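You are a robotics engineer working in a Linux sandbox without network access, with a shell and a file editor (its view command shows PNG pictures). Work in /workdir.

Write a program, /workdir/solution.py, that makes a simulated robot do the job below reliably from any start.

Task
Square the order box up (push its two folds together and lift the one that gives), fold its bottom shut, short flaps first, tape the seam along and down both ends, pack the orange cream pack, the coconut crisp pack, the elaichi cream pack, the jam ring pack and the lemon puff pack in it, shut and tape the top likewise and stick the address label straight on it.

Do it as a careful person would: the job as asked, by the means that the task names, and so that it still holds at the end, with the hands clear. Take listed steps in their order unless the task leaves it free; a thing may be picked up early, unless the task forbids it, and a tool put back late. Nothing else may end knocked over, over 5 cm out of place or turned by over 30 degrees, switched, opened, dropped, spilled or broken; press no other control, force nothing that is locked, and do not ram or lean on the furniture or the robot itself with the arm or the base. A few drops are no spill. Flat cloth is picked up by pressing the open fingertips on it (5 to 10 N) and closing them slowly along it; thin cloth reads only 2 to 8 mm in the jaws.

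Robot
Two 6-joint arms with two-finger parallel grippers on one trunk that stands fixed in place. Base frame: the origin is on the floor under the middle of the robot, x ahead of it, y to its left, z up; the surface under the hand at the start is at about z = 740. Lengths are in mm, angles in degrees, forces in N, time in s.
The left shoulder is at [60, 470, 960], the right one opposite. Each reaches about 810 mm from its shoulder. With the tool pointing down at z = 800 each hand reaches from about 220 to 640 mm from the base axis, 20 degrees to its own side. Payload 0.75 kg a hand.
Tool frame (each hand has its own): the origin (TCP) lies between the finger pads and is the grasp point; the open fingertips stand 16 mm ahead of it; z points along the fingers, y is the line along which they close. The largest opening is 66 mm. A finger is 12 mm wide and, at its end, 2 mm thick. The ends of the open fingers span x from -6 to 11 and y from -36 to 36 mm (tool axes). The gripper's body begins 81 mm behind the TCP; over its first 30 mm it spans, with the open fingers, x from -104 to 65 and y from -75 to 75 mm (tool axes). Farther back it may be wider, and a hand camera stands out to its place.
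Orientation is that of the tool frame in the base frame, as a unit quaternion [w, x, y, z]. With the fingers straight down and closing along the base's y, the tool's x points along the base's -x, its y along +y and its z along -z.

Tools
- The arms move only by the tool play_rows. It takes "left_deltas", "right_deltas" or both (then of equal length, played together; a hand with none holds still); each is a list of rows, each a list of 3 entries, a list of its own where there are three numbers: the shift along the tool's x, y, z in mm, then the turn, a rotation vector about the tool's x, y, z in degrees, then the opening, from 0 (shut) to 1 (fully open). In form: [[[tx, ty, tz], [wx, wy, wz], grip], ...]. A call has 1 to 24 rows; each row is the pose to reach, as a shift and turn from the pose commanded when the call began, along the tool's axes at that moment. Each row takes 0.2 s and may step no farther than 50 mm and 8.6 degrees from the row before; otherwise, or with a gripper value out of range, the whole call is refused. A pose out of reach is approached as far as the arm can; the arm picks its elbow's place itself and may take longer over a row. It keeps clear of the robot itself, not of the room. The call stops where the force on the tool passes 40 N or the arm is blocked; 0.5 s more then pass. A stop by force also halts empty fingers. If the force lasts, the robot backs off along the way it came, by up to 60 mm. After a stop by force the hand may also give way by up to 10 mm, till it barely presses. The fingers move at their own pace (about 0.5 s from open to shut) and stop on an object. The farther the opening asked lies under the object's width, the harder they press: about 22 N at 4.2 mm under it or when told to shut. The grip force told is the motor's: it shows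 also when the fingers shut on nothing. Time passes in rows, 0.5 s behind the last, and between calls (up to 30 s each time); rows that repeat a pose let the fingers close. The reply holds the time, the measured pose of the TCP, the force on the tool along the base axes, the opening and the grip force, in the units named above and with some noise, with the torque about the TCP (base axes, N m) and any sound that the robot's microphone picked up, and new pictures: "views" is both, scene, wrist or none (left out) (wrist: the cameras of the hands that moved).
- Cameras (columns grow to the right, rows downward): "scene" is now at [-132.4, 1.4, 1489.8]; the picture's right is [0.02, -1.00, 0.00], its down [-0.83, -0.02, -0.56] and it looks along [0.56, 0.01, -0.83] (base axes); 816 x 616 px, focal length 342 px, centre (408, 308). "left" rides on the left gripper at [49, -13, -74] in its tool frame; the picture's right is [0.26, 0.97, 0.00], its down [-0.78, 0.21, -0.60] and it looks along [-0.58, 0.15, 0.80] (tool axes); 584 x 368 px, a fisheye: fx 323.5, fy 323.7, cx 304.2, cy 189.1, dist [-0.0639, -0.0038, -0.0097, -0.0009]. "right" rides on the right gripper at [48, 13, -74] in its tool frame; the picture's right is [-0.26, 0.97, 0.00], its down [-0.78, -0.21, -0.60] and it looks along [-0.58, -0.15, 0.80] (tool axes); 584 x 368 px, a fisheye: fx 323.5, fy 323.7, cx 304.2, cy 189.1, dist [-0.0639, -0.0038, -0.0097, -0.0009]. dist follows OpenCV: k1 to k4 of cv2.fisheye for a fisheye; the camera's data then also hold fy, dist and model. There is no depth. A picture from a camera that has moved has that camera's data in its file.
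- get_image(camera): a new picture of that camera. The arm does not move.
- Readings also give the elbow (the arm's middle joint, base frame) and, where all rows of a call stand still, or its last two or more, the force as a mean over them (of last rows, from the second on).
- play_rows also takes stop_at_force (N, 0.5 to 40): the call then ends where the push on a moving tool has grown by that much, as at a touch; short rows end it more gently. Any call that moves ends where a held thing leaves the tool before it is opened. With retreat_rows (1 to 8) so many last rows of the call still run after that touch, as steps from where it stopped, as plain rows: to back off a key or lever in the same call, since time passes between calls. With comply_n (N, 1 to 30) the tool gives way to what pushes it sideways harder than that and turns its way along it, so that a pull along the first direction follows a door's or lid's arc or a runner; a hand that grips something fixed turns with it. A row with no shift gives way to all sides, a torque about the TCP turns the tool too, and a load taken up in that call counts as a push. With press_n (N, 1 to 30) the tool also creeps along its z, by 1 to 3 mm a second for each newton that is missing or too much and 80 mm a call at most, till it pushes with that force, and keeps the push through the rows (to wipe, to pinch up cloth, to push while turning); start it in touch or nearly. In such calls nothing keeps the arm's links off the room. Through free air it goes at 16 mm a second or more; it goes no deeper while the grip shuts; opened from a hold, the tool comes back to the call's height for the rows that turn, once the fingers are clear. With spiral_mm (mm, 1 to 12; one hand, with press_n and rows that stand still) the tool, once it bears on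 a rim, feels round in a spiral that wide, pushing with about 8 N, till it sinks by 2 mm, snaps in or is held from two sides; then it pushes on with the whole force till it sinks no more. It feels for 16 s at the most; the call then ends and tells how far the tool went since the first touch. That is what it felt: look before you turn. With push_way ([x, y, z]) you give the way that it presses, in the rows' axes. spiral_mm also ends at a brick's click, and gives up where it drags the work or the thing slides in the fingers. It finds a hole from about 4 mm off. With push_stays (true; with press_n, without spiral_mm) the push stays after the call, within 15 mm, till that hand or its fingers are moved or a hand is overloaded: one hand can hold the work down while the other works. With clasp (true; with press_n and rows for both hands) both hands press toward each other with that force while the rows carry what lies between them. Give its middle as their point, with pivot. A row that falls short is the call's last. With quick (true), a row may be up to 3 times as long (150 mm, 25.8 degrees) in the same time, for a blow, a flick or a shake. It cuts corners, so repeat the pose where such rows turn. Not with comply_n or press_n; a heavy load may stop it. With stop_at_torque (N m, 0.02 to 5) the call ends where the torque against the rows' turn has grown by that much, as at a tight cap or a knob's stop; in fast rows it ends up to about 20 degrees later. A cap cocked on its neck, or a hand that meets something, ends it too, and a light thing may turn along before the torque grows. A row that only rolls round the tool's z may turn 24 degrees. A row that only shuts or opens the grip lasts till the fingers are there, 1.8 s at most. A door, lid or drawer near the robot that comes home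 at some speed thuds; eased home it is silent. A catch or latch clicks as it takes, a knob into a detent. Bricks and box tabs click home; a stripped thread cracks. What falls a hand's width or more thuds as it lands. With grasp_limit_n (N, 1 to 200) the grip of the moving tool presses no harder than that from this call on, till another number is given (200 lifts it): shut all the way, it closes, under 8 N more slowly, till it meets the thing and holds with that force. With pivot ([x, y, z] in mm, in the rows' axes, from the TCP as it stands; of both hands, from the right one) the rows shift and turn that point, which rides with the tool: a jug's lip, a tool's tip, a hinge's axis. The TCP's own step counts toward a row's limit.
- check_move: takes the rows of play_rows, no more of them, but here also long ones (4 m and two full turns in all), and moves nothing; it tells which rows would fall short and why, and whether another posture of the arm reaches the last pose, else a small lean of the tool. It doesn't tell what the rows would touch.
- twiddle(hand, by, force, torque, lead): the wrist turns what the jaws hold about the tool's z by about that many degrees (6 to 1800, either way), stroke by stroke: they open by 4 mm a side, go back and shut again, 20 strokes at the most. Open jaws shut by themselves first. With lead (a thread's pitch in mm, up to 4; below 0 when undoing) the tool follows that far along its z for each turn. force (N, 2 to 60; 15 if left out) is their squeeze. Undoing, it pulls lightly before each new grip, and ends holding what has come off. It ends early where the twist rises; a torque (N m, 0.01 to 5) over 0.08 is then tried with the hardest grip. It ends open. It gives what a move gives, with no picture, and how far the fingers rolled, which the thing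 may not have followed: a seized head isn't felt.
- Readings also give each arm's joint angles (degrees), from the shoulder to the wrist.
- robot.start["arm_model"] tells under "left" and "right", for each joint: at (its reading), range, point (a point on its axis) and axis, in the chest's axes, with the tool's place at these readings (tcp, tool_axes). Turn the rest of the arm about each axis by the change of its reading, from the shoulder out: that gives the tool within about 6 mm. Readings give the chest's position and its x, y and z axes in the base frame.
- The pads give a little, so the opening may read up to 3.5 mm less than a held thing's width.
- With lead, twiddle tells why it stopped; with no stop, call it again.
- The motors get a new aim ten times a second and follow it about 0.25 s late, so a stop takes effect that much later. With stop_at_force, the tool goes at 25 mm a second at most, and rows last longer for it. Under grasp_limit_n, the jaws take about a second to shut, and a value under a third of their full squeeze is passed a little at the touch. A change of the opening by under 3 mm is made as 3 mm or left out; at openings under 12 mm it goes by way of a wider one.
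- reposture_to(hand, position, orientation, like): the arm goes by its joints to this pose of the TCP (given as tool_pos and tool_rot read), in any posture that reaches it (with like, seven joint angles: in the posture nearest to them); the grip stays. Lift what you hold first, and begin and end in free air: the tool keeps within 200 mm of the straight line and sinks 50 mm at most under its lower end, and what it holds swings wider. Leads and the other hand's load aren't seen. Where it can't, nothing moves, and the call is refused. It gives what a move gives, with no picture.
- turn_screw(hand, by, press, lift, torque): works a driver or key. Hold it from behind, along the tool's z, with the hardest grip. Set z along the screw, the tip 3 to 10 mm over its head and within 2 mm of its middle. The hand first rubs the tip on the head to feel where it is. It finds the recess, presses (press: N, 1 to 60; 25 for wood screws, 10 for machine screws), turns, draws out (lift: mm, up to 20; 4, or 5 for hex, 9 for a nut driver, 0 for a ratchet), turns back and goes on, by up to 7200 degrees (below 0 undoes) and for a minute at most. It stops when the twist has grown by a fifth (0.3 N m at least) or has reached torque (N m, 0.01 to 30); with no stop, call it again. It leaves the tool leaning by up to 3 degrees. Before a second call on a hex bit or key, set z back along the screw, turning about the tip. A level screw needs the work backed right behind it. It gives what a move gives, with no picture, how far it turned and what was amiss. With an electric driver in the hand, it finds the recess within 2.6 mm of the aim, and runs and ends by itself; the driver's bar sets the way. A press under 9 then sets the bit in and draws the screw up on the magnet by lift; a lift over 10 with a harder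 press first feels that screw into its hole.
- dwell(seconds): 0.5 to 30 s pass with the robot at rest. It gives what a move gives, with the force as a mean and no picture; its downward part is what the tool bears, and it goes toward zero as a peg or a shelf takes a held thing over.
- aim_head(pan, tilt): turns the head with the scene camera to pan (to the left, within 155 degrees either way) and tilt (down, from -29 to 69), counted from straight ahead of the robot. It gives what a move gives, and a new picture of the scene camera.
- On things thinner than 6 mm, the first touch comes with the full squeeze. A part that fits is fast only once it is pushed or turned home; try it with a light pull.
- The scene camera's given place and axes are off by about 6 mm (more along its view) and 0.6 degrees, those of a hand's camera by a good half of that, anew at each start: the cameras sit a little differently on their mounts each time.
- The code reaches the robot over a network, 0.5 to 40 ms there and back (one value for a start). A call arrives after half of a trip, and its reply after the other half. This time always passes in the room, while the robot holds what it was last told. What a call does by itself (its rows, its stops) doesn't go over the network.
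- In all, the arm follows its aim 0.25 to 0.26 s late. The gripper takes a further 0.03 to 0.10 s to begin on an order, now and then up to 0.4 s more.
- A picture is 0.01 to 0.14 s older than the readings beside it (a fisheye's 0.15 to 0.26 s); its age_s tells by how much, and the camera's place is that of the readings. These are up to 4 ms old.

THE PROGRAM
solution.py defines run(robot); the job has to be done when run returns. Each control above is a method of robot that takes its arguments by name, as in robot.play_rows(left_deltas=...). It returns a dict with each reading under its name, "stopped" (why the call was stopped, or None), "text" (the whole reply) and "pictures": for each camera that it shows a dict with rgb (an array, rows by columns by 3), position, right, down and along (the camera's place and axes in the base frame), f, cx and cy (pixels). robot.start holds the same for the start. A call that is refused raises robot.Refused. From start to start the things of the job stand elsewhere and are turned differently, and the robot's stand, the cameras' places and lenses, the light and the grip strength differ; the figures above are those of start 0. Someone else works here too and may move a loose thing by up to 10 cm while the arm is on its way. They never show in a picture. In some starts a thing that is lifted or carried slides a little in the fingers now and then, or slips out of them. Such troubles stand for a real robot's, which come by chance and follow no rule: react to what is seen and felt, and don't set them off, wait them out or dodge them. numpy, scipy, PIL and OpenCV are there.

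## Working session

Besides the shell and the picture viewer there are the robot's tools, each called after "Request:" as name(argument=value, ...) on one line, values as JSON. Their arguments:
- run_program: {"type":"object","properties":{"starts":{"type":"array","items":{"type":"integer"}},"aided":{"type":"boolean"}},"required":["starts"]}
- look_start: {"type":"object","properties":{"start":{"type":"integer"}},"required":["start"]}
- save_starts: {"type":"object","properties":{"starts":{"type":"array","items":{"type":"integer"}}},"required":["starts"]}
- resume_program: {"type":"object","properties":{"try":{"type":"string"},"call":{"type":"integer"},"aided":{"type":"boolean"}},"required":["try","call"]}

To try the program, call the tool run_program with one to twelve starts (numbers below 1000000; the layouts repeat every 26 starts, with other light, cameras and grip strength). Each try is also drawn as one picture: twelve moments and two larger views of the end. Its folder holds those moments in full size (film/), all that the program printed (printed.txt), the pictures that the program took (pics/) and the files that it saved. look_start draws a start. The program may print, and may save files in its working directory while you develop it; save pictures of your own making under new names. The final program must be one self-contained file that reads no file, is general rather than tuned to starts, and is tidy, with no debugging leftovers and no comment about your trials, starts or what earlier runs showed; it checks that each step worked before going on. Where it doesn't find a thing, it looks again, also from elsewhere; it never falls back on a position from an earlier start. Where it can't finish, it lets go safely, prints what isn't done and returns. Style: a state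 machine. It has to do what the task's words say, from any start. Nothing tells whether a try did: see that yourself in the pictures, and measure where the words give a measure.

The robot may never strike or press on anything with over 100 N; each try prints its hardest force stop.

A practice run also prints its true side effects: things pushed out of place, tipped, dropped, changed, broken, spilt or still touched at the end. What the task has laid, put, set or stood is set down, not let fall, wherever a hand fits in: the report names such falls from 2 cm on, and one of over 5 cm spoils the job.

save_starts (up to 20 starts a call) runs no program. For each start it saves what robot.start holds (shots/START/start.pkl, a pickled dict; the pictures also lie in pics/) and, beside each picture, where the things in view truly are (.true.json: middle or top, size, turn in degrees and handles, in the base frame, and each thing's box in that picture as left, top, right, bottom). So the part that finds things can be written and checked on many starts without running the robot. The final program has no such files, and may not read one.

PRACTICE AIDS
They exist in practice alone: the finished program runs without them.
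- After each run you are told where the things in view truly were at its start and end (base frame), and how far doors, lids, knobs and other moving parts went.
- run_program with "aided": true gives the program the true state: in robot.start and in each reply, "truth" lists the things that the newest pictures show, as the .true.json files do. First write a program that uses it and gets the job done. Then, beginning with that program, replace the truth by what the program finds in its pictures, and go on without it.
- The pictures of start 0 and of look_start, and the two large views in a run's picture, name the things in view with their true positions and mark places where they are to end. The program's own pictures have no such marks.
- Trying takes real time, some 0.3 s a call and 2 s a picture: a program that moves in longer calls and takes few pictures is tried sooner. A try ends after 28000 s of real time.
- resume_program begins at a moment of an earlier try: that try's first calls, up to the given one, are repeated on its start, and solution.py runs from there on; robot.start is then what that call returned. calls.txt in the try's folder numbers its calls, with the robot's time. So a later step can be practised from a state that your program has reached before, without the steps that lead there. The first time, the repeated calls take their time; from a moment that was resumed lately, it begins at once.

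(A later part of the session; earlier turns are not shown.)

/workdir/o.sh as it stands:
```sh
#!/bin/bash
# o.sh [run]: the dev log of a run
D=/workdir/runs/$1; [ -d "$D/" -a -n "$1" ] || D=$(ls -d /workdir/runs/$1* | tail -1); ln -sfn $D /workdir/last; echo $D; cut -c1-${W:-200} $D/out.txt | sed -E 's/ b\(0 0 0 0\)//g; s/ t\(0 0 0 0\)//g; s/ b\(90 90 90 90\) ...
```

Request:
run_program(starts=[130,131,133,136,138,140,142,143,132,134,147,149], aided=true)

```text
start 130: the program ran to its end; ended at 1506 s after 967 calls; force stops 0; side effects: none; picture: runs/101_start130/film.png
truly, at the start (base frame, mm): orange cream pack middle [373.0, 400.0, 766.0], turned -94.0 degrees; order box inside top [425.0, 98.0, 833.0], turned -98.0 degrees; coconut crisp pack middle [437.0, 401.0, 766.0], turned -97.0 degrees; elaichi cream pack middle [500.0, 389.0, 766.0], turned -93.0 degrees; jam ring pack middle [565.0, 390.0, 766.0], turned -96.0 degrees; lemon puff pack middle [628.0, 378.0, 766.0], turned -94.0 degrees; address label middle [687.0, -190.0, 815.0], turned -90.0 degrees; order box back bottom flap middle [350.0, -73.0, 752.0], turned to 0.0 degrees (shut 90.0, open 0.0); order box front bottom flap middle [373.0, 105.0, 742.0], turned to 0.0 degrees (shut 90.0, open 0.0); order box left bottom flap middle [383.0, 144.0, 749.0], turned to 0.0 degrees (shut 90.0, open 0.0); order box back wall middle [448.0, -86.0, 752.0], turned to 178.0 degrees (shut 90.0, open 0.0); order box left wall middle [477.0, 132.0, 749.0], turned to 2.0 degrees (shut 90.0, open 0.0); order box back top flap middle [546.0, -99.0, 752.0], turned to 0.0 degrees (shut 90.0, open 0.0); order box front top flap middle [569.0, 79.0, 742.0], turned to 0.0 degrees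 (shut 90.0, open 0.0); order box left top flap middle [571.0, 119.0, 749.0], turned to 0.0 degrees (shut 90.0, open 0.0); order tray middle [501.0, 392.0, 746.0], turned -95.0 degrees
truly, at the end (base frame, mm): order box middle [500.0, 39.0, 795.0], turned -90.0 degrees; orange cream pack middle [414.0, -64.0, 769.0], turned -2.0 degrees; coconut crisp pack middle [416.0, -5.0, 769.0], turned 0.0 degrees; jam ring pack middle [416.0, -9.0, 813.0], turned 0.0 degrees; lemon puff pack middle [418.0, 53.0, 809.0], turned 0.0 degrees; address label middle [453.0, 31.0, 850.0], turned -2.0 degrees; order tray middle [501.0, 392.0, 746.0], turned -95.0 degrees
truly, parts that move: order box back bottom flap turns from 90 (shut) to 0 (open) degrees: 0 at the start, 0 to 90.3 on the way, 90 at the end; order box front bottom flap turns from 90 (shut) to 0 (open) degrees: 0 at the start, 0 to 90.3 on the way, 90 at the end; order box left bottom flap turns from 90 (shut) to 0 (open) degrees: 0 at the start, -5.3 to 144.7 on the way, 89.7 at the end; order box back wall turns from 90 (shut) to 0 (open) degrees: 178 at the start, 45 to 178 on the way, 88.3 at the end; order box left wall turns from 90 (shut) to 0 (open) degrees: 2 at the start, 2 to 135 on the way, 91.7 at the end; order box back top flap turns from 90 (shut) to 0 (open) degrees: 0 at the start, -2 to 90.3 on the way, 89.7 at the end; order box front top flap turns from 90 (shut) to 0 (open) degrees: 0 at the start, -0.9 to 90.3 on the way, 90.1 at the end; order box left top flap turns from 90 (shut) to 0 (open) degrees: 0 at the start, -5.7 to 144.9 on the way, 89.8 at the end
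The box is packed, taped and labelled.

start 131: the program ran to its end; ended at 1491 s after 969 calls; force stops 0; side effects: none; picture: runs/101_start131/film.png
truly, at the start (base frame, mm): order box middle [421.0, 104.0, 742.0], turned -84.0 degrees; orange cream pack middle [313.0, 355.0, 766.0], turned -84.0 degrees; order box inside top [374.0, 100.0, 833.0], turned -84.0 degrees; coconut crisp pack middle [376.0, 367.0, 766.0], turned -87.0 degrees; elaichi cream pack middle [440.0, 367.0, 766.0], turned -83.0 degrees; jam ring pack middle [503.0, 379.0, 766.0], turned -86.0 degrees; lemon puff pack middle [568.0, 379.0, 766.0], turned -84.0 degrees; address label middle [637.0, -190.0, 815.0], turned -90.0 degrees; order box back bottom flap middle [340.0, -85.0, 752.0], turned to 0.0 degrees (shut 90.0, open 0.0); order box front bottom flap middle [322.0, 94.0, 742.0], turned to 0.0 degrees (shut 90.0, open 0.0); order box back wall middle [438.0, -75.0, 752.0], turned to 178.0 degrees (shut 90.0, open 0.0); order box left bottom flap middle [322.0, 135.0, 749.0], turned to 0.0 degrees (shut 90.0, open 0.0); order box left wall middle [417.0, 144.0, 749.0], turned to 2.0 degrees (shut 90.0, open 0.0); order box back top flap middle [537.0, -65.0, 752.0], turned to 0.0 degrees (shut 90.0, open 0.0); order box front top flap middle [519.0, 114.0, 742.0], turned to 0.0 degrees (shut 90.0, open 0.0); order box left top flap middle [511.0, 153.0, 749.0], turned to 0.0 degrees (shut 90.0, open 0.0)
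truly, at the end (base frame, mm): order box middle [503.0, 41.0, 795.0], turned -92.0 degrees; orange cream pack middle [421.0, -52.0, 769.0], turned 2.0 degrees; coconut crisp pack middle [419.0, 2.0, 769.0], turned -2.0 degrees; jam ring pack middle [423.0, -1.0, 813.0], turned -1.0 degrees; lemon puff pack middle [422.0, 66.0, 809.0], turned 0.0 degrees; address label middle [458.0, 46.0, 851.0], turned -3.0 degrees; red tape gun middle [424.0, -324.0, 769.0], turned -10.0 degrees; order tray middle [440.0, 370.0, 746.0], turned -85.0 degrees
truly, parts that move: order box back bottom flap turns from 90 (shut) to 0 (open) degrees: 0 at the start, -0.6 to 90.3 on the way, 90 at the end; order box front bottom flap turns from 90 (shut) to 0 (open) degrees: 0 at the start, -0.3 to 90.3 on the way, 90 at the end; order box back wall turns from 90 (shut) to 0 (open) degrees: 178 at the start, 45 to 178 on the way, 88.2 at the end; order box left bottom flap turns from 90 (shut) to 0 (open) degrees: 0 at the start, -4.7 to 144.6 on the way, 89.7 at the end; order box left wall turns from 90 (shut) to 0 (open) degrees: 2 at the start, 2 to 135 on the way, 91.8 at the end; order box back top flap turns from 90 (shut) to 0 (open) degrees: 0 at the start, -1.1 to 90.3 on the way, 89.7 at the end; order box front top flap turns from 90 (shut) to 0 (open) degrees: 0 at the start, -0.7 to 90.3 on the way, 90 at the end; order box left top flap turns from 90 (shut) to 0 (open) degrees: 0 at the start, -5.2 to 145 on the way, 89.8 at the end
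pack: stopped in row 6 (left hand): the held thing left the tool
The box is packed, taped and labelled.

start 133: the program ran to its end; ended at 1464 s after 934 calls; force stops 0; side effects: none; picture: runs/101_start133/film.png
truly, at the start (base frame, mm): order box middle [458.0, 117.0, 742.0], turned -89.0 degrees; orange cream pack middle [378.0, 402.0, 766.0], turned -94.0 degrees; order box inside top [411.0, 116.0, 833.0], turned -89.0 degrees; coconut crisp pack middle [442.0, 402.0, 766.0], turned -97.0 degrees; elaichi cream pack middle [505.0, 390.0, 766.0], turned -93.0 degrees; jam ring pack middle [570.0, 390.0, 766.0], turned -96.0 degrees; lemon puff pack middle [633.0, 379.0, 766.0], turned -94.0 degrees; address label middle [698.0, -193.0, 815.0], turned -91.0 degrees; order box back bottom flap middle [362.0, -64.0, 752.0], turned to 0.0 degrees (shut 90.0, open 0.0); order box front bottom flap middle [359.0, 116.0, 742.0], turned to 0.0 degrees (shut 90.0, open 0.0); order box left bottom flap middle [362.0, 156.0, 749.0], turned to 0.0 degrees (shut 90.0, open 0.0); order box back wall middle [460.0, -63.0, 752.0], turned to 178.0 degrees (shut 90.0, open 0.0); order box left wall middle [457.0, 157.0, 749.0], turned to 2.0 degrees (shut 90.0, open 0.0); order tray middle [506.0, 393.0, 746.0], turned -95.0 degrees; order box back top flap middle [559.0, -61.0, 752.0], turned to 0.0 degrees (shut 90.0, open 0.0); order box front top flap middle [557.0, 119.0, 742.0], turned to 0.0 degrees (shut 90.0, open 0.0)
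truly, at the end (base frame, mm): order box middle [500.0, 48.0, 795.0], turned -91.0 degrees; orange cream pack middle [414.0, -50.0, 769.0], turned 1.0 degrees; coconut crisp pack middle [418.0, 7.0, 769.0], turned -1.0 degrees; jam ring pack middle [416.0, 3.0, 813.0], turned 0.0 degrees; lemon puff pack middle [415.0, 70.0, 809.0], turned 1.0 degrees; address label middle [453.0, 51.0, 851.0], turned -2.0 degrees
truly, parts that move: order box back bottom flap turns from 90 (shut) to 0 (open) degrees: 0 at the start, 0 to 90.3 on the way, 90 at the end; order box front bottom flap turns from 90 (shut) to 0 (open) degrees: 0 at the start, 0 to 90.3 on the way, 90 at the end; order box left bottom flap turns from 90 (shut) to 0 (open) degrees: 0 at the start, -4.9 to 144.8 on the way, 89.7 at the end; order box back wall turns from 90 (shut) to 0 (open) degrees: 178 at the start, 45 to 178 on the way, 88.2 at the end; order box left wall turns from 90 (shut) to 0 (open) degrees: 2 at the start, 2 to 135 on the way, 91.8 at the end; order box back top flap turns from 90 (shut) to 0 (open) degrees: 0 at the start, -0.6 to 90.3 on the way, 89.7 at the end; order box front top flap turns from 90 (shut) to 0 (open) degrees: 0 at the start, -0.4 to 90.3 on the way, 90.1 at the end; order box left top flap turns from 90 (shut) to 0 (open) degrees: 0 at the start, -5.8 to 144.9 on the way, 89.8 at the end
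The box is packed, taped and labelled.

start 136: the program ran to its end; ended at 1517 s after 986 calls; force stops 0; side effects: none; picture: runs/101_start136/film.png
truly, at the start (base frame, mm): order box middle [422.0, 193.0, 742.0], turned -88.0 degrees; orange cream pack middle [325.0, 427.0, 766.0], turned -84.0 degrees; order box inside top [375.0, 192.0, 833.0], turned -88.0 degrees; coconut crisp pack middle [388.0, 439.0, 766.0], turned -87.0 degrees; elaichi cream pack middle [452.0, 438.0, 766.0], turned -83.0 degrees; jam ring pack middle [515.0, 450.0, 766.0], turned -86.0 degrees; lemon puff pack middle [580.0, 450.0, 766.0], turned -84.0 degrees; address label middle [637.0, -140.0, 815.0], turned -90.0 degrees; order box left bottom flap middle [326.0, 231.0, 749.0], turned to 0.0 degrees (shut 90.0, open 0.0); order tray middle [452.0, 441.0, 746.0], turned -85.0 degrees; order box left wall middle [421.0, 233.0, 749.0], turned to 2.0 degrees (shut 90.0, open 0.0); order box front bottom flap middle [323.0, 190.0, 742.0], turned to 0.0 degrees (shut 90.0, open 0.0); red tape gun middle [415.0, -268.0, 769.0], turned -25.0 degrees; order box left top flap middle [516.0, 236.0, 749.0], turned to 0.0 degrees (shut 90.0, open 0.0); order box front top flap middle [521.0, 196.0, 742.0], turned to 0.0 degrees (shut 90.0, open 0.0); order box back bottom flap middle [328.0, 10.0, 752.0], turned to 0.0 degrees (shut 90.0, open 0.0)
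truly, at the end (base frame, mm): order box middle [509.0, 24.0, 795.0], turned -94.0 degrees; orange cream pack middle [419.0, -73.0, 769.0], turned -6.0 degrees; coconut crisp pack middle [423.0, -19.0, 769.0], turned -5.0 degrees; jam ring pack middle [425.0, -20.0, 813.0], turned -4.0 degrees; lemon puff pack middle [426.0, 41.0, 809.0], turned -4.0 degrees; address label middle [460.0, 32.0, 851.0], turned -4.0 degrees; order tray middle [452.0, 441.0, 746.0], turned -85.0 degrees
truly, parts that move: order box left bottom flap turns from 90 (shut) to 0 (open) degrees: 0 at the start, -4.1 to 145.2 on the way, 89.7 at the end; order box left wall turns from 90 (shut) to 0 (open) degrees: 2 at the start, 2 to 135 on the way, 91.8 at the end; order box front bottom flap turns from 90 (shut) to 0 (open) degrees: 0 at the start, 0 to 90.3 on the way, 90 at the end; order box left top flap turns from 90 (shut) to 0 (open) degrees: 0 at the start, -4.5 to 145.3 on the way, 89.9 at the end; order box front top flap turns from 90 (shut) to 0 (open) degrees: 0 at the start, -0.8 to 90.3 on the way, 90.1 at the end; order box back bottom flap turns from 90 (shut) to 0 (open) degrees: 0 at the start, 0 to 90.3 on the way, 90 at the end; order box back wall turns from 90 (shut) to 0 (open) degrees: 178 at the start, 45 to 178 on the way, 88.2 at the end; order box right bottom flap turns from 90 (shut) to 0 (open) degrees: -0 at the start, -1.8 to 145.6 on the way, 89.7 at the end
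park_gun: stopped (right hand): the held thing left the tool
The box is packed, taped and labelled.

start 138: the program ran to its end; ended at 1611 s after 1071 calls; force stops 0; side effects: none; picture: runs/101_start138/film.png
truly, at the start (base frame, mm): order box middle [454.0, 101.0, 742.0], turned -86.0 degrees; orange cream pack middle [377.0, 357.0, 766.0], turned -81.0 degrees; order box inside top [407.0, 98.0, 833.0], turned -86.0 degrees; coconut crisp pack middle [440.0, 371.0, 766.0], turned -84.0 degrees; elaichi cream pack middle [504.0, 374.0, 766.0], turned -80.0 degrees; jam ring pack middle [567.0, 388.0, 766.0], turned -83.0 degrees; lemon puff pack middle [631.0, 391.0, 766.0], turned -81.0 degrees; address label middle [680.0, -188.0, 815.0], turned -90.0 degrees; order box front bottom flap middle [356.0, 94.0, 742.0], turned to 0.0 degrees (shut 90.0, open 0.0); order box back bottom flap middle [367.0, -85.0, 752.0], turned to 0.0 degrees (shut 90.0, open 0.0); order box left bottom flap middle [357.0, 134.0, 749.0], turned to 0.0 degrees (shut 90.0, open 0.0); order box back wall middle [466.0, -79.0, 752.0], turned to 178.0 degrees (shut 90.0, open 0.0); order box left wall middle [452.0, 141.0, 749.0], turned to 2.0 degrees (shut 90.0, open 0.0); order box front top flap middle [553.0, 107.0, 742.0], turned to 0.0 degrees (shut 90.0, open 0.0); order box back top flap middle [565.0, -73.0, 752.0], turned to 0.0 degrees (shut 90.0, open 0.0); order box left top flap middle [546.0, 147.0, 749.0], turned to 0.0 degrees (shut 90.0, open 0.0)
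truly, at the end (base frame, mm): order box middle [507.0, 29.0, 795.0], turned -91.0 degrees; orange cream pack middle [424.0, -69.0, 769.0], turned -2.0 degrees; coconut crisp pack middle [426.0, -14.0, 769.0], turned -2.0 degrees; jam ring pack middle [424.0, -14.0, 813.0], turned 0.0 degrees; lemon puff pack middle [422.0, 48.0, 809.0], turned -1.0 degrees; address label middle [457.0, 34.0, 851.0], turned -1.0 degrees
truly, parts that move: order box front bottom flap turns from 90 (shut) to 0 (open) degrees: 0 at the start, -0.4 to 90.3 on the way, 90 at the end; order box back bottom flap turns from 90 (shut) to 0 (open) degrees: 0 at the start, -0.5 to 90.3 on the way, 90 at the end; order box left bottom flap turns from 90 (shut) to 0 (open) degrees: 0 at the start, -5 to 145 on the way, 89.7 at the end; order box back wall turns from 90 (shut) to 0 (open) degrees: 178 at the start, 45 to 178 on the way, 88.3 at the end; order box left wall turns from 90 (shut) to 0 (open) degrees: 2 at the start, 2 to 135 on the way, 91.7 at the end; order box front top flap turns from 90 (shut) to 0 (open) degrees: 0 at the start, -1.2 to 90.2 on the way, 90.1 at the end; order box back top flap turns from 90 (shut) to 0 (open) degrees: 0 at the start, -2.5 to 90.3 on the way, 89.7 at the end; order box left top flap turns from 90 (shut) to 0 (open) degrees: 0 at the start, -6.3 to 144.9 on the way, 89.8 at the end
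park_gun: stopped (right hand): the held thing left the tool
check_tape: stopped (right hand): the held thing left the tool
The box is packed, taped and labelled.

start 140: the program ran to its end; ended at 1557 s after 1006 calls; force stops 0; side effects: none; picture: runs/101_start140/film.png
truly, at the start (base frame, mm): order box middle [467.0, 78.0, 742.0], turned -91.0 degrees; orange cream pack middle [357.0, 372.0, 766.0], turned -88.0 degrees; order box inside top [420.0, 79.0, 833.0], turned -91.0 degrees; coconut crisp pack middle [421.0, 379.0, 766.0], turned -91.0 degrees; elaichi cream pack middle [485.0, 374.0, 766.0], turned -87.0 degrees; jam ring pack middle [549.0, 381.0, 766.0], turned -90.0 degrees; lemon puff pack middle [613.0, 375.0, 766.0], turned -88.0 degrees; address label middle [687.0, -190.0, 815.0], turned -90.0 degrees; order box back bottom flap middle [365.0, -100.0, 752.0], turned to 0.0 degrees (shut 90.0, open 0.0); order box front bottom flap middle [368.0, 80.0, 742.0], turned to 0.0 degrees (shut 90.0, open 0.0); order box left bottom flap middle [373.0, 120.0, 749.0], turned to 0.0 degrees (shut 90.0, open 0.0); order box back wall middle [464.0, -102.0, 752.0], turned to 178.0 degrees (shut 90.0, open 0.0); order box left wall middle [468.0, 118.0, 749.0], turned to 2.0 degrees (shut 90.0, open 0.0); order box back top flap middle [562.0, -104.0, 752.0], turned to 0.0 degrees (shut 90.0, open 0.0); order box front top flap middle [566.0, 76.0, 742.0], turned to 0.0 degrees (shut 90.0, open 0.0); order box left top flap middle [563.0, 116.0, 749.0], turned to 0.0 degrees (shut 90.0, open 0.0)
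truly, at the end (base frame, mm): order box middle [502.0, 37.0, 795.0], turned -89.0 degrees; orange cream pack middle [421.0, -69.0, 769.0], turned 0.0 degrees; coconut crisp pack middle [421.0, -9.0, 769.0], turned 1.0 degrees; jam ring pack middle [423.0, -13.0, 813.0], turned 1.0 degrees; lemon puff pack middle [418.0, 48.0, 809.0], turned 1.0 degrees; address label middle [456.0, 35.0, 851.0], turned 0.0 degrees; order tray middle [485.0, 377.0, 746.0], turned -89.0 degrees
truly, parts that move: order box back bottom flap turns from 90 (shut) to 0 (open) degrees: 0 at the start, 0 to 90.3 on the way, 90 at the end; order box front bottom flap turns from 90 (shut) to 0 (open) degrees: 0 at the start, 0 to 90.3 on the way, 90 at the end; order box left bottom flap turns from 90 (shut) to 0 (open) degrees: 0 at the start, -5 to 144.9 on the way, 89.7 at the end; order box back wall turns from 90 (shut) to 0 (open) degrees: 178 at the start, 45 to 178 on the way, 88.8 at the end; order box left wall turns from 90 (shut) to 0 (open) degrees: 2 at the start, 2 to 135 on the way, 91.2 at the end; order box back top flap turns from 90 (shut) to 0 (open) degrees: 0 at the start, -1.5 to 90.3 on the way, 89.7 at the end; order box front top flap turns from 90 (shut) to 0 (open) degrees: 0 at the start, -0.6 to 90.3 on the way, 90.1 at the end; order box left top flap turns from 90 (shut) to 0 (open) degrees: 0 at the start, -5.5 to 145.1 on the way, 89.8 at the end
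check_tape: stopped (right hand): the held thing left the tool
The box is packed, taped and labelled.

start 142: the program ran to its end; ended at 1901 s after 1301 calls; force stops 0; side effects: order pack3 was dropped, not set down; elaichi cream pack was let fall 15 cm into its place; picture: runs/101_start142/film.png
truly, at the start (base frame, mm): orange cream pack middle [358.0, 393.0, 766.0], turned -87.0 degrees; order box inside top [421.0, 148.0, 833.0], turned -97.0 degrees; coconut crisp pack middle [422.0, 400.0, 766.0], turned -90.0 degrees; elaichi cream pack middle [486.0, 396.0, 766.0], turned -86.0 degrees; jam ring pack middle [550.0, 404.0, 766.0], turned -89.0 degrees; lemon puff pack middle [614.0, 400.0, 766.0], turned -87.0 degrees; address label middle [687.0, -190.0, 815.0], turned -90.0 degrees; order box back bottom flap middle [348.0, -24.0, 752.0], turned to 0.0 degrees (shut 90.0, open 0.0); order box front bottom flap middle [370.0, 155.0, 742.0], turned to 0.0 degrees (shut 90.0, open 0.0); order box back wall middle [446.0, -36.0, 752.0], turned to 178.0 degrees (shut 90.0, open 0.0); order box left bottom flap middle [379.0, 194.0, 749.0], turned to 0.0 degrees (shut 90.0, open 0.0); order box left wall middle [473.0, 182.0, 749.0], turned to 2.0 degrees (shut 90.0, open 0.0); order box back top flap middle [544.0, -49.0, 752.0], turned to 0.0 degrees (shut 90.0, open 0.0); order tray middle [486.0, 399.0, 746.0], turned -88.0 degrees; order box front top flap middle [566.0, 130.0, 742.0], turned to 0.0 degrees (shut 90.0, open 0.0); order box left top flap middle [567.0, 170.0, 749.0], turned to 0.0 degrees (shut 90.0, open 0.0)
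truly, at the end (base frame, mm): order box middle [505.0, 40.0, 795.0], turned -91.0 degrees; orange cream pack middle [421.0, -62.0, 769.0], turned -2.0 degrees; coconut crisp pack middle [424.0, -9.0, 769.0], turned 3.0 degrees; jam ring pack middle [423.0, -9.0, 813.0], turned -1.0 degrees; lemon puff pack middle [422.0, 54.0, 809.0], turned -1.0 degrees; address label middle [458.0, 44.0, 850.0], turned -1.0 degrees; order tray middle [486.0, 399.0, 746.0], turned -88.0 degrees
truly, parts that move: order box back bottom flap turns from 90 (shut) to 0 (open) degrees: 0 at the start, 0 to 90.3 on the way, 90 at the end; order box front bottom flap turns from 90 (shut) to 0 (open) degrees: 0 at the start, 0 to 90.3 on the way, 90 at the end; order box back wall turns from 90 (shut) to 0 (open) degrees: 178 at the start, 45 to 178 on the way, 88.2 at the end; order box left bottom flap turns from 90 (shut) to 0 (open) degrees: 0 at the start, -4.8 to 145.1 on the way, 89.7 at the end; order box left wall turns from 90 (shut) to 0 (open) degrees: 2 at the start, 2 to 135 on the way, 91.8 at the end; order box back top flap turns from 90 (shut) to 0 (open) degrees: 0 at the start, -2.3 to 90.3 on the way, 89.7 at the end; order box front top flap turns from 90 (shut) to 0 (open) degrees: 0 at the start, -1.3 to 90.3 on the way, 90.1 at the end; order box left top flap turns from 90 (shut) to 0 (open) degrees: 0 at the start, -5.8 to 144.8 on the way, 89.8 at the end
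check_tape: stopped (right hand): the held thing left the tool
pack: stopped in row 5 (left hand): the held thing left the tool
pack: stopped in row 4 (left hand): the held thing left the tool
tape_seam: the tape gun does not come to lie well
The box is packed, taped and labelled.

start 143: the program ran to its end; ended at 1530 s after 992 calls; force stops 1, the hardest at 40 N; side effects: none; picture: runs/101_start143/film.png
truly, at the start (base frame, mm): order box middle [470.0, 173.0, 742.0], turned -92.0 degrees; orange cream pack middle [363.0, 412.0, 766.0], turned -91.0 degrees; order box inside top [423.0, 175.0, 833.0], turned -92.0 degrees; coconut crisp pack middle [427.0, 417.0, 766.0], turned -94.0 degrees; elaichi cream pack middle [491.0, 409.0, 766.0], turned -90.0 degrees; jam ring pack middle [555.0, 413.0, 766.0], turned -93.0 degrees; lemon puff pack middle [619.0, 405.0, 766.0], turned -91.0 degrees; address label middle [692.0, -138.0, 815.0], turned -92.0 degrees; order box back bottom flap middle [364.0, -3.0, 752.0], turned to 0.0 degrees (shut 90.0, open 0.0); order box back wall middle [463.0, -7.0, 752.0], turned to 178.0 degrees (shut 90.0, open 0.0); order box front bottom flap middle [371.0, 177.0, 742.0], turned to 0.0 degrees (shut 90.0, open 0.0); order box left bottom flap middle [377.0, 217.0, 749.0], turned to 0.0 degrees (shut 90.0, open 0.0); order tray middle [491.0, 412.0, 746.0], turned -92.0 degrees; order box left wall middle [471.0, 213.0, 749.0], turned to 2.0 degrees (shut 90.0, open 0.0); order box back top flap middle [562.0, -11.0, 752.0], turned to 0.0 degrees (shut 90.0, open 0.0); order box front top flap middle [569.0, 169.0, 742.0], turned to 0.0 degrees (shut 90.0, open 0.0)
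truly, at the end (base frame, mm): order box middle [518.0, 36.0, 795.0], turned -91.0 degrees; orange cream pack middle [438.0, -62.0, 769.0], turned -1.0 degrees; coconut crisp pack middle [442.0, -7.0, 769.0], turned 0.0 degrees; jam ring pack middle [441.0, -7.0, 813.0], turned -1.0 degrees; lemon puff pack middle [442.0, 56.0, 809.0], turned 0.0 degrees; address label middle [475.0, 38.0, 851.0], turned -3.0 degrees; order tray middle [491.0, 412.0, 746.0], turned -92.0 degrees
truly, parts that move: order box back bottom flap turns from 90 (shut) to 0 (open) degrees: 0 at the start, 0 to 90.3 on the way, 90 at the end; order box back wall turns from 90 (shut) to 0 (open) degrees: 178 at the start, 45 to 178 on the way, 88.6 at the end; order box front bottom flap turns from 90 (shut) to 0 (open) degrees: 0 at the start, 0 to 90.3 on the way, 90 at the end; order box left bottom flap turns from 90 (shut) to 0 (open) degrees: 0 at the start, -4.9 to 145 on the way, 89.7 at the end; order box left wall turns from 90 (shut) to 0 (open) degrees: 2 at the start, 2 to 135 on the way, 91.4 at the end; order box back top flap turns from 90 (shut) to 0 (open) degrees: 0 at the start, -0.8 to 90.3 on the way, 89.7 at the end; order box front top flap turns from 90 (shut) to 0 (open) degrees: 0 at the start, -1.4 to 90.3 on the way, 90.1 at the end; order box left top flap turns from 90 (shut) to 0 (open) degrees: 0 at the start, -6 to 144.5 on the way, 89.8 at the end
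tape_seam: stopped in row 1 (right hand): the force on the tool passed its limit at 40 N (the readings are from after the stop)
The box is packed, taped and labelled.

start 132: the program ran to its end; ended at 1565 s after 1013 calls; force stops 0; side effects: none; picture: runs/101_start132/film.png
truly, at the start (base frame, mm): order box middle [467.0, 104.0, 742.0], turned -82.0 degrees; orange cream pack middle [367.0, 371.0, 766.0], turned -84.0 degrees; order box inside top [420.0, 97.0, 833.0], turned -82.0 degrees; coconut crisp pack middle [431.0, 382.0, 766.0], turned -87.0 degrees; elaichi cream pack middle [495.0, 381.0, 766.0], turned -83.0 degrees; jam ring pack middle [558.0, 392.0, 766.0], turned -86.0 degrees; lemon puff pack middle [623.0, 392.0, 766.0], turned -84.0 degrees; address label middle [700.0, -189.0, 815.0], turned -91.0 degrees; order box back bottom flap middle [394.0, -89.0, 752.0], turned to 0.0 degrees (shut 90.0, open 0.0); order box front bottom flap middle [369.0, 90.0, 742.0], turned to 0.0 degrees (shut 90.0, open 0.0); order box back wall middle [492.0, -74.0, 752.0], turned to 178.0 degrees (shut 90.0, open 0.0); order box left bottom flap middle [367.0, 130.0, 749.0], turned to 0.0 degrees (shut 90.0, open 0.0); order box left wall middle [461.0, 143.0, 749.0], turned to 2.0 degrees (shut 90.0, open 0.0); order tray middle [495.0, 384.0, 746.0], turned -85.0 degrees; order box back top flap middle [590.0, -60.0, 752.0], turned to 0.0 degrees (shut 90.0, open 0.0); order box front top flap middle [564.0, 118.0, 742.0], turned to 0.0 degrees (shut 90.0, open 0.0)
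truly, at the end (base frame, mm): order box middle [506.0, 32.0, 795.0], turned -93.0 degrees; orange cream pack middle [418.0, -62.0, 769.0], turned -2.0 degrees; coconut crisp pack middle [423.0, -7.0, 769.0], turned -2.0 degrees; jam ring pack middle [422.0, -10.0, 813.0], turned -2.0 degrees; lemon puff pack middle [421.0, 54.0, 809.0], turned -3.0 degrees; address label middle [459.0, 43.0, 851.0], turned -3.0 degrees; red tape gun middle [455.0, -339.0, 769.0], turned -2.0 degrees; order tray middle [495.0, 384.0, 746.0], turned -85.0 degrees
truly, parts that move: order box back bottom flap turns from 90 (shut) to 0 (open) degrees: 0 at the start, 0 to 90.3 on the way, 90 at the end; order box front bottom flap turns from 90 (shut) to 0 (open) degrees: 0 at the start, 0 to 90.3 on the way, 90 at the end; order box back wall turns from 90 (shut) to 0 (open) degrees: 178 at the start, 45 to 178 on the way, 88.2 at the end; order box left bottom flap turns from 90 (shut) to 0 (open) degrees: 0 at the start, -4.6 to 144.8 on the way, 89.7 at the end; order box left wall turns from 90 (shut) to 0 (open) degrees: 2 at the start, 2 to 135 on the way, 91.8 at the end; order box back top flap turns from 90 (shut) to 0 (open) degrees: 0 at the start, -2 to 90.3 on the way, 89.7 at the end; order box front top flap turns from 90 (shut) to 0 (open) degrees: 0 at the start, -1 to 90.3 on the way, 90.1 at the end; order box left top flap turns from 90 (shut) to 0 (open) degrees: 0 at the start, -5.7 to 144.5 on the way, 89.8 at the end
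pack: stopped in row 1 (left hand): the held thing left the tool
check_tape: stopped (right hand): the held thing left the tool
The box is packed, taped and labelled.

start 134: the program ran to its end; ended at 1683 s after 1150 calls; force stops 0; side effects: none; picture: runs/101_start134/film.png
truly, at the start (base frame, mm): orange cream pack middle [364.0, 377.0, 766.0], turned -87.0 degrees; order box inside top [407.0, 131.0, 833.0], turned -93.0 degrees; coconut crisp pack middle [428.0, 385.0, 766.0], turned -90.0 degrees; elaichi cream pack middle [492.0, 381.0, 766.0], turned -86.0 degrees; jam ring pack middle [555.0, 389.0, 766.0], turned -89.0 degrees; lemon puff pack middle [620.0, 384.0, 766.0], turned -87.0 degrees; address label middle [687.0, -190.0, 815.0], turned -90.0 degrees; order box back bottom flap middle [346.0, -46.0, 752.0], turned to 0.0 degrees (shut 90.0, open 0.0); order box back wall middle [445.0, -51.0, 752.0], turned to 178.0 degrees (shut 90.0, open 0.0); order box front bottom flap middle [355.0, 134.0, 742.0], turned to 0.0 degrees (shut 90.0, open 0.0); order box left bottom flap middle [361.0, 174.0, 749.0], turned to 0.0 degrees (shut 90.0, open 0.0); order box back top flap middle [544.0, -56.0, 752.0], turned to 0.0 degrees (shut 90.0, open 0.0); order box left wall middle [456.0, 169.0, 749.0], turned to 2.0 degrees (shut 90.0, open 0.0); order tray middle [492.0, 384.0, 746.0], turned -88.0 degrees; order box front top flap middle [552.0, 124.0, 742.0], turned to 0.0 degrees (shut 90.0, open 0.0); order box left top flap middle [551.0, 164.0, 749.0], turned to 0.0 degrees (shut 90.0, open 0.0)
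truly, at the end (base frame, mm): order box middle [502.0, 11.0, 795.0], turned -94.0 degrees; orange cream pack middle [410.0, -85.0, 773.0], turned -5.0 degrees; coconut crisp pack middle [415.0, -29.0, 769.0], turned -4.0 degrees; jam ring pack middle [412.0, -32.0, 813.0], turned -4.0 degrees; lemon puff pack middle [414.0, 31.0, 809.0], turned -3.0 degrees; address label middle [457.0, 19.0, 850.0], turned -4.0 degrees; order tray middle [492.0, 384.0, 746.0], turned -88.0 degrees
truly, parts that move: order box back bottom flap turns from 90 (shut) to 0 (open) degrees: 0 at the start, 0 to 90.3 on the way, 90 at the end; order box back wall turns from 90 (shut) to 0 (open) degrees: 178 at the start, 45.1 to 178 on the way, 88.3 at the end; order box front bottom flap turns from 90 (shut) to 0 (open) degrees: 0 at the start, 0 to 90.3 on the way, 90 at the end; order box left bottom flap turns from 90 (shut) to 0 (open) degrees: 0 at the start, -5.1 to 145 on the way, 89.7 at the end; order box back top flap turns from 90 (shut) to 0 (open) degrees: 0 at the start, -2.5 to 90.3 on the way, 89.7 at the end; order box left wall turns from 90 (shut) to 0 (open) degrees: 2 at the start, 2 to 134.9 on the way, 91.7 at the end; order box front top flap turns from 90 (shut) to 0 (open) degrees: 0 at the start, -0.9 to 90.3 on the way, 90.1 at the end; order box left top flap turns from 90 (shut) to 0 (open) degrees: 0 at the start, -6.6 to 144.3 on the way, 89.8 at the end
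pack: stopped (left hand): the held thing left the tool
pack: stopped in row 7 (left hand): the held thing left the tool
pack: stopped (left hand): the held thing left the tool
pack: stopped (left hand): the held thing left the tool
tape_seam: stopped (right hand): the held thing left the tool
The box is packed, taped and labelled.

start 147: the program ran to its end; ended at 1462 s after 943 calls; force stops 0; side effects: none; picture: runs/101_start147/film.png
truly, at the start (base frame, mm): order box middle [476.0, 76.0, 742.0], turned -89.0 degrees; orange cream pack middle [351.0, 402.0, 766.0], turned -90.0 degrees; order box inside top [429.0, 76.0, 833.0], turned -89.0 degrees; coconut crisp pack middle [415.0, 408.0, 766.0], turned -93.0 degrees; elaichi cream pack middle [479.0, 401.0, 766.0], turned -89.0 degrees; jam ring pack middle [543.0, 406.0, 766.0], turned -92.0 degrees; lemon puff pack middle [607.0, 400.0, 766.0], turned -90.0 degrees; address label middle [684.0, -192.0, 815.0], turned -87.0 degrees; order box back bottom flap middle [380.0, -105.0, 752.0], turned to 0.0 degrees (shut 90.0, open 0.0); order box front bottom flap middle [377.0, 75.0, 742.0], turned to 0.0 degrees (shut 90.0, open 0.0); order box left bottom flap middle [381.0, 115.0, 749.0], turned to 0.0 degrees (shut 90.0, open 0.0); order box back wall middle [478.0, -104.0, 752.0], turned to 178.0 degrees (shut 90.0, open 0.0); order box left wall middle [476.0, 116.0, 749.0], turned to 2.0 degrees (shut 90.0, open 0.0); order box back top flap middle [577.0, -102.0, 752.0], turned to 0.0 degrees (shut 90.0, open 0.0); order box front top flap middle [575.0, 78.0, 742.0], turned to 0.0 degrees (shut 90.0, open 0.0); order box left top flap middle [571.0, 118.0, 749.0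], turned to 0.0 degrees (shut 90.0, open 0.0)
truly, at the end (base frame, mm): order box middle [508.0, 28.0, 795.0], turned -90.0 degrees; orange cream pack middle [426.0, -73.0, 769.0], turned -1.0 degrees; order box inside top [416.0, 29.0, 748.0], turned -90.0 degrees; coconut crisp pack middle [429.0, -16.0, 769.0], turned -1.0 degrees; jam ring pack middle [426.0, -16.0, 813.0], turned 0.0 degrees; lemon puff pack middle [430.0, 45.0, 809.0], turned -1.0 degrees; address label middle [463.0, 32.0, 851.0], turned -1.0 degrees; order tray middle [479.0, 404.0, 746.0], turned -91.0 degrees; red tape gun middle [464.0, -346.0, 769.0], turned -9.0 degrees
truly, parts that move: order box back bottom flap turns from 90 (shut) to 0 (open) degrees: 0 at the start, 0 to 90.3 on the way, 90 at the end; order box front bottom flap turns from 90 (shut) to 0 (open) degrees: 0 at the start, 0 to 90.3 on the way, 90 at the end; order box left bottom flap turns from 90 (shut) to 0 (open) degrees: 0 at the start, -4.3 to 144.8 on the way, 89.7 at the end; order box back wall turns from 90 (shut) to 0 (open) degrees: 178 at the start, 45 to 178 on the way, 88.2 at the end; order box left wall turns from 90 (shut) to 0 (open) degrees: 2 at the start, 2 to 135 on the way, 91.8 at the end; order box back top flap turns from 90 (shut) to 0 (open) degrees: 0 at the start, -1.2 to 90.3 on the way, 89.7 at the end; order box front top flap turns from 90 (shut) to 0 (open) degrees: 0 at the start, -1.3 to 90.3 on the way, 90 at the end; order box left top flap turns from 90 (shut) to 0 (open) degrees: 0 at the start, -5.7 to 144.5 on the way, 89.8 at the end
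The box is packed, taped and labelled.

start 149: the program ran to its end; ended at 1457 s after 939 calls; force stops 0; side effects: none; picture: runs/101_start149/film.png
truly, at the start (base frame, mm): order box middle [411.0, 166.0, 742.0], turned -97.0 degrees; orange cream pack middle [304.0, 422.0, 766.0], turned -86.0 degrees; order box inside top [365.0, 172.0, 833.0], turned -97.0 degrees; coconut crisp pack middle [367.0, 432.0, 766.0], turned -89.0 degrees; elaichi cream pack middle [431.0, 430.0, 766.0], turned -85.0 degrees; jam ring pack middle [495.0, 439.0, 766.0], turned -88.0 degrees; lemon puff pack middle [559.0, 437.0, 766.0], turned -86.0 degrees; address label middle [674.0, -142.0, 815.0], turned -89.0 degrees; order box back wall middle [388.0, -13.0, 752.0], turned to 178.0 degrees (shut 90.0, open 0.0); order box back bottom flap middle [290.0, 0.0, 752.0], turned to 0.0 degrees (shut 90.0, open 0.0); order box back top flap middle [486.0, -25.0, 752.0], turned to 0.0 degrees (shut 90.0, open 0.0); order tray middle [431.0, 433.0, 746.0], turned -87.0 degrees; order box front bottom flap middle [313.0, 178.0, 742.0], turned to 0.0 degrees (shut 90.0, open 0.0); order box left wall middle [417.0, 206.0, 749.0], turned to 2.0 degrees (shut 90.0, open 0.0); order box left bottom flap middle [322.0, 218.0, 749.0], turned to 0.0 degrees (shut 90.0, open 0.0); order box front top flap middle [510.0, 153.0, 742.0], turned to 0.0 degrees (shut 90.0, open 0.0)
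truly, at the end (base frame, mm): order box middle [503.0, 15.0, 795.0], turned -92.0 degrees; orange cream pack middle [415.0, -86.0, 769.0], turned -4.0 degrees; order box inside top [411.0, 18.0, 748.0], turned -92.0 degrees; coconut crisp pack middle [419.0, -30.0, 769.0], turned -2.0 degrees; jam ring pack middle [418.0, -31.0, 813.0], turned -1.0 degrees; lemon puff pack middle [419.0, 31.0, 809.0], turned -2.0 degrees; address label middle [454.0, 16.0, 851.0], turned -2.0 degrees; order tray middle [431.0, 433.0, 746.0], turned -87.0 degrees
truly, parts that move: order box back wall turns from 90 (shut) to 0 (open) degrees: 178 at the start, 45 to 178 on the way, 88.3 at the end; order box back bottom flap turns from 90 (shut) to 0 (open) degrees: 0 at the start, 0 to 90.3 on the way, 90 at the end; order box back top flap turns from 90 (shut) to 0 (open) degrees: 0 at the start, -0.6 to 90.3 on the way, 89.7 at the end; order box front bottom flap turns from 90 (shut) to 0 (open) degrees: 0 at the start, 0 to 90.3 on the way, 90 at the end; order box left wall turns from 90 (shut) to 0 (open) degrees: 2 at the start, 2 to 135 on the way, 91.7 at the end; order box left bottom flap turns from 90 (shut) to 0 (open) degrees: 0 at the start, -4.4 to 145.2 on the way, 89.7 at the end; order box front top flap turns from 90 (shut) to 0 (open) degrees: 0 at the start, -0.6 to 90.3 on the way, 90.1 at the end; order box left top flap turns from 90 (shut) to 0 (open) degrees: 0 at the start, -5.7 to 144.9 on the way, 89.9 at the end
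The box is packed, taped and labelled.
```

```bash
cd /workdir; W=170 N=400 ./o.sh 101_start142 | sed -n 1,140p | cut -c1-170 | grep -n -v "^$" | sed -n 30,130p
```

```text
30:== 201 shut_flaps try0 t=345 real=554 [388.8 -29.4 yaw90.2 r180 s90]
31:    203 see_box [386.4 -29.8 yaw89.5 r180 s90] c0.19 T[388.8 -29.4 yaw90.2 r180 s90]
32:    221 see_box [374.5 -119.5 yaw135.9 r180 s90] c0.16 T[376.8 -117.4 yaw136.4 r180 s89 b(1 -1 0 0)]
33:    244 see_box [374.1 -118.1 yaw135.7 r180 s90 b(0 88 0 88)] c0.20 T[376.5 -116.4 yaw136.1 r180 s89 b(1 88 0 89)]
34:    265 see_box [387.0 -108.7 yaw144.4 r180 s90 B] c0.15 T[391.5 -111.2 yaw145.1 r180 s92 B t(2 0 -1 0)]
35:== 265 tape_seam try0 t=483 real=710 [391.5 -111.2 yaw145.1 r180 s92 B t(2 0 -1 0)]
36:    267 see_box [386.1 -108.7 yaw144.5 r180 s90 B] c0.15 T[391.4 -111.2 yaw145.2 r180 s92 B t(2 0 -1 0)]
37:    269 find_gun (585 -465 768) 23 T?
38:      275 fit tape (586 -466 768) 24 share 0.42 off (1 -2 0)
39:    285 see_box [385.9 -108.9 yaw144.5 r180 s90 B] c0.15 T[390.7 -111.4 yaw145.0 r180 s92 B]
40:    285 gun_sag 4 T(34 6 0 0)tw1
41:    295 roll_tape (-172 34 -15) True rips 0  R(599 -248 1152) push(0 0 1) o22 TR(-166 -15 33) box(390 -112 145)
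42:    297 see_gun_in_hand seat[35.   0.   0.  -6.1] T(37 0 3 -7)tw0 (-171 -12 33) TR(-168 -16 32) box(391 -112 145)
43:    305 roll_tape (-152 34 -10) True rips 3  R(567 -235 1163) push(0 0 0) o22 TR(-163 -13 30) box(389 -113 145)
44:    306 roll_tape (-116 34 -10) True rips 3  R(537 -213 1157) push(0 0 2) o22 TR(-124 -13 25) box(389 -113 145)
45:    308 see_roller seat[36.8  0.   0.  -6.1] T(40 3 3 -5)tw2 (-118 -6 31) TR(-124 -13 25) box(388 -113 145)
46:    315 roll_tape (-49 36 -10) True rips 4  R(480 -176 1167) push(0 0 -1) o22 TR(-50 -3 36) box(390 -112 145)
47:    316 roll_tape (-50 36 -10) True rips 4  R(482 -175 1164) push(0 0 0) o22 TR(-52 -3 32) box(390 -112 145)
48:    325 roll_tape (-55 34 24) True rips 4  R(390 -110 1163) push(-1 -1 3) o22 TR(-52 -1 29) box(391 -110 145)
49:    327 see_roller seat[37.4  0.   0.  -6.1] T(39 3 2 -5)tw1 (-50 1 30) TR(-52 -2 29) box(391 -110 145)
50:    338 roll_tape (126 36 50) True rips 5  R(179 42 1126) push(0 0 2) o22 TR(130 1 33) box(391 -110 145)
51:    339 roll_tape (124 36 50) True rips 5  R(180 41 1123) push(0 1 3) o22 TR(126 2 32) box(391 -110 145)
52:    340 roll_tape (172 28 60) True rips 5  R(123 83 1096) push(-1 -2 1) o22 TR(171 -2 31) box(391 -110 145)
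53:    342 roll_tape (148 -5 68 -8) True rips 1  R(167 75 1042) push(-3 -3 1) o22 TR(110 -7 10) box(391 -110 145)
54:    344 roll_tape (172 22 62) True rips 1  R(119 85 1081) push(0 0 3) o22 TR(174 3 18) box(391 -110 145)
55:    346 roll_tape (148 -17 68 -8) True rips 2  R(131 81 1027) push(6 -6 2) o22 TR(150 1 -18) box(392 -109 145)
56:    352 roll_tape (180 -7 58) True rips 4  R(118 84 1064) push(1 0 2) o22 TR(188 11 -13) box(393 -109 145)
57:    357 roll_tape (-50 50 24) True rips 4 SNAP R(388 -106 1185) push(-2 -1 2) o22 TR(-44 8 50) box(393 -109 145)
58:== 362 check_tape try0 t=630 real=809 [392.7 -108.7 yaw145.2 r180 s92 B t(0 0 1 0)]
59:  !! at check_tape:2169/put_gun_aside:1863/put_gun:1849/carry:682/glide:373/swing:368
60:  !! 380 check_tape: stopped (right hand): the held thing left the tool
61:== 382 check_tape try1 t=654 real=819 [391.2 -108.1 yaw145.8 r180 s90 B t(1 0 0 0)]
62:    389 see_box [386.2 -107.7 yaw144.4 r180 s90 B] c0.16 T[392.8 -108.8 yaw144.9 r180 s90 B]
63:== 399 stand_upright try0 t=677 real=862 [391.3 -108.6 yaw145.3 r180 s90 B]
64:    401 see_box [387.0 -107.2 yaw144.7 r180 s90 B] c0.15 T[391.3 -108.6 yaw145.3 r180 s90 B]
65:    414 see_box [388.9 -32.0 yaw91.0 r180 s90 B] c0.15 T[391.1 -34.6 yaw90.9 r180 s92 B]
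66:    439 see_box [382.1 39.8 yaw91.0 r0 s90 B] c0.18 T[383.2 38.9 yaw91.4 r0 s90 B]
67:== 439 pack try0 t=747 real=946 [383.2 38.9 yaw91.4 r0 s90 B]
68:== 439 has_pack try0 t=747 real=946 [383.2 38.9 yaw91.4 r0 s90 B]
69:    441 see_box [382.4 39.6 yaw91.2 r0 s90 B] c0.18 T[383.2 38.9 yaw91.4 r0 s90 B]
70:    444 see_pack orange cream pack (362 392 764) 92.0 T(358 393 766) yaw-87.0 tilt0
71:      449 fit orange (359 388 764) 92 share 0.62 off (7 2 0)
72:      452 fit orange (360 395 764) 92 share 0.38 off (6 -1 0)
73:    452 lift_pack (359 394 790) tilt-0 yaw2 T(358 393 766) yaw-87.0 tilt0
74:    456 lifted L(359 395 1004) push(-1 0 2) o46 T(359 393 980) yaw-87.0 tilt0
75:    458 see_box [382.6 39.5 yaw91.3 r0 s90 B] c0.17 T[384.0 36.7 yaw92.1 r0 s92 B t(0 0 1 0)]
76:== 466 has_pack try0 t=784 real=986 [383.9 36.7 yaw91.9 r0 s92 B t(0 0 1 0)]
77:      472 fit orange (394 -11 770) 2 share 0.60 off (0 -2 0)
78:    472 placed orange cream pack (-51 -10) tw0 (394 -11 770) T(394 -9 769) yaw2.0 tilt0
79:== 472 pack try0 t=792 real=990 [383.9 36.8 yaw92.0 r0 s92 B t(0 0 1 0)]
80:== 472 has_pack try0 t=792 real=990 [383.9 36.8 yaw92.0 r0 s92 B t(0 0 1 0)]
81:    474 see_box [382.4 39.5 yaw91.1 r0 s90 B] c0.16 T[383.9 36.8 yaw92.0 r0 s92 B t(0 0 1 0)]
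82:    477 see_pack coconut crisp pack (429 400 764) 90.2 T(422 400 766) yaw-90.0 tilt0
83:      485 fit white (423 400 764) 89 share 0.43 off (7 2 0)
84:      488 fit white (423 401 764) 90 share 0.18 off (1 0 0)
85:    488 lift_pack (423 402 790) tilt-0 yaw-1 T(422 400 766) yaw-90.0 tilt0
86:    492 lifted L(423 403 1005) push(1 0 1) o46 T(422 401 981) yaw-91.0 tilt0
87:    494 see_box [382.6 39.3 yaw91.2 r0 s90 B] c0.17 T[384.0 36.8 yaw92.1 r0 s92 B t(0 0 1 0)]
88:== 502 has_pack try0 t=832 real=1034 [383.9 36.7 yaw91.9 r0 s92 B t(0 0 1 0)]
89:      508 fit white (396 -7 770) 1 share 0.43 off (5 0 0)
90:    508 placed coconut crisp pack (-47 -12) tw0 (396 -7 770) T(395 -5 769) yaw2.0 tilt0
91:== 508 pack try0 t=840 real=1038 [383.9 36.8 yaw92.0 r0 s92 B t(0 0 1 0)]
92:== 508 has_pack try0 t=840 real=1038 [383.9 36.8 yaw92.0 r0 s92 B t(0 0 1 0)]
93:    510 see_box [382.4 39.3 yaw91.2 r0 s90 B] c0.16 T[383.9 36.8 yaw92.0 r0 s92 B t(0 0 1 0)]
94:    513 see_pack elaichi cream pack (489 396 764) 92.2 T(486 396 766) yaw-86.0 tilt0
95:      521 fit green (486 397 764) 93 share 0.57 off (5 2 0)
96:      524 fit green (487 395 764) 93 share 0.26 off (-1 0 0)
97:    524 lift_pack (486 398 790) tilt0 yaw3 T(486 396 766) yaw-86.0 tilt0
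98:    528 lifted L(485 398 1004) push(1 0 1) o46 T(485 396 980) yaw-86.0 tilt0
99:    530 see_box [382.4 39.1 yaw91.3 r0 s90 B] c0.17 T[384.0 36.8 yaw92.1 r0 s92 B t(0 0 1 0)]
100:  !! at pack:2217/go:413/move:394/_play:408
101:  !! 539 pack: stopped in row 5 (left hand): the held thing left the tool
102:== 544 pack try1 t=884 real=1081 [383.2 38.9 yaw91.4 r0 s90 B]
103:== 544 has_pack try1 t=884 real=1081 [383.2 38.9 yaw91.4 r0 s90 B]
104:    546 see_box [382.4 39.3 yaw91.2 r0 s90 B] c0.17 T[383.2 38.9 yaw91.4 r0 s90 B]
105:      554 fit green (395 50 789) 1 share 0.35 off (10 0 0)
106:    554 placed elaichi cream pack (10 -13) tw-0 (395 50 789) T(390 53 766) yaw1.0 tilt0
107:    554 see_pack elaichi cream pack (395 50 789) 1.0 T(390 53 766) yaw1.0 tilt0
108:      561 fit green (395 55 789) 2 share 0.46 off (13 0 0)
109:      561 fit green (371 46 789) 0 share 0.23 off (-2 0 0)
110:    561 closely elaichi cream pack (388 52 764) 1 T(390 53 766) yaw1.0 tilt0
111:    566 lift_pack (385 52 784) tilt0 yaw91 T(390 53 766) yaw1.0 tilt0
112:  !! at pack:2211/take_pack:2239/take_out_of_box:2304/lift_pack:2279/go:413/move:394/_play:408
113:  !! 572 pack: stopped in row 4 (left hand): the held thing left the tool
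114:== 577 pack try2 t=923 real=1114 [383.3 36.1 yaw91.2 r0 s90 B]
115:== 577 has_pack try2 t=923 real=1114 [383.3 36.1 yaw91.2 r0 s90 B]
116:    579 see_box [383.1 36.2 yaw91.2 r0 s90 B] c0.17 T[383.3 36.1 yaw91.2 r0 s90 B]
117:      587 fit green (393 45 789) 3 share 0.33 off (14 0 0)
118:    587 placed elaichi cream pack (8 -10) tw2 (393 45 789) T(387 47 765) yaw3.0 tilt0
119:    587 see_pack elaichi cream pack (393 45 789) 3.2 T(387 47 765) yaw3.0 tilt0
120:      594 fit green (392 50 789) 4 share 0.43 off (12 0 0)
121:      594 fit green (397 47 789) 8 share 0.26 off (16 6 0)
122:    594 closely elaichi cream pack (386 46 764) 3 T(387 47 765) yaw3.0 tilt0
123:    599 lift_pack (389 46 784) tilt0 yaw93 T(387 47 765) yaw3.0 tilt0
124:    603 lifted L(388 46 1000) push(0 0 0) o46 T(386 46 980) yaw3.0 tilt0
125:    621 see_pack elaichi cream pack (492 403 764) 91.5 T(490 403 766) yaw-89.0 tilt0
126:      628 fit green (492 401 764) 91 share 0.44 off (-1 2 0)
127:      628 fit green (491 402 764) 90 share 0.56 off (1 0 0)
128:    628 closely elaichi cream pack (491 402 764) 91 T(490 403 766) yaw-89.0 tilt0
129:      634 fit green (491 401 764) 90 share 0.58 off (4 2 0)
130:      637 fit green (491 404 764) 90 share 0.25 off (3 0 0)
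```

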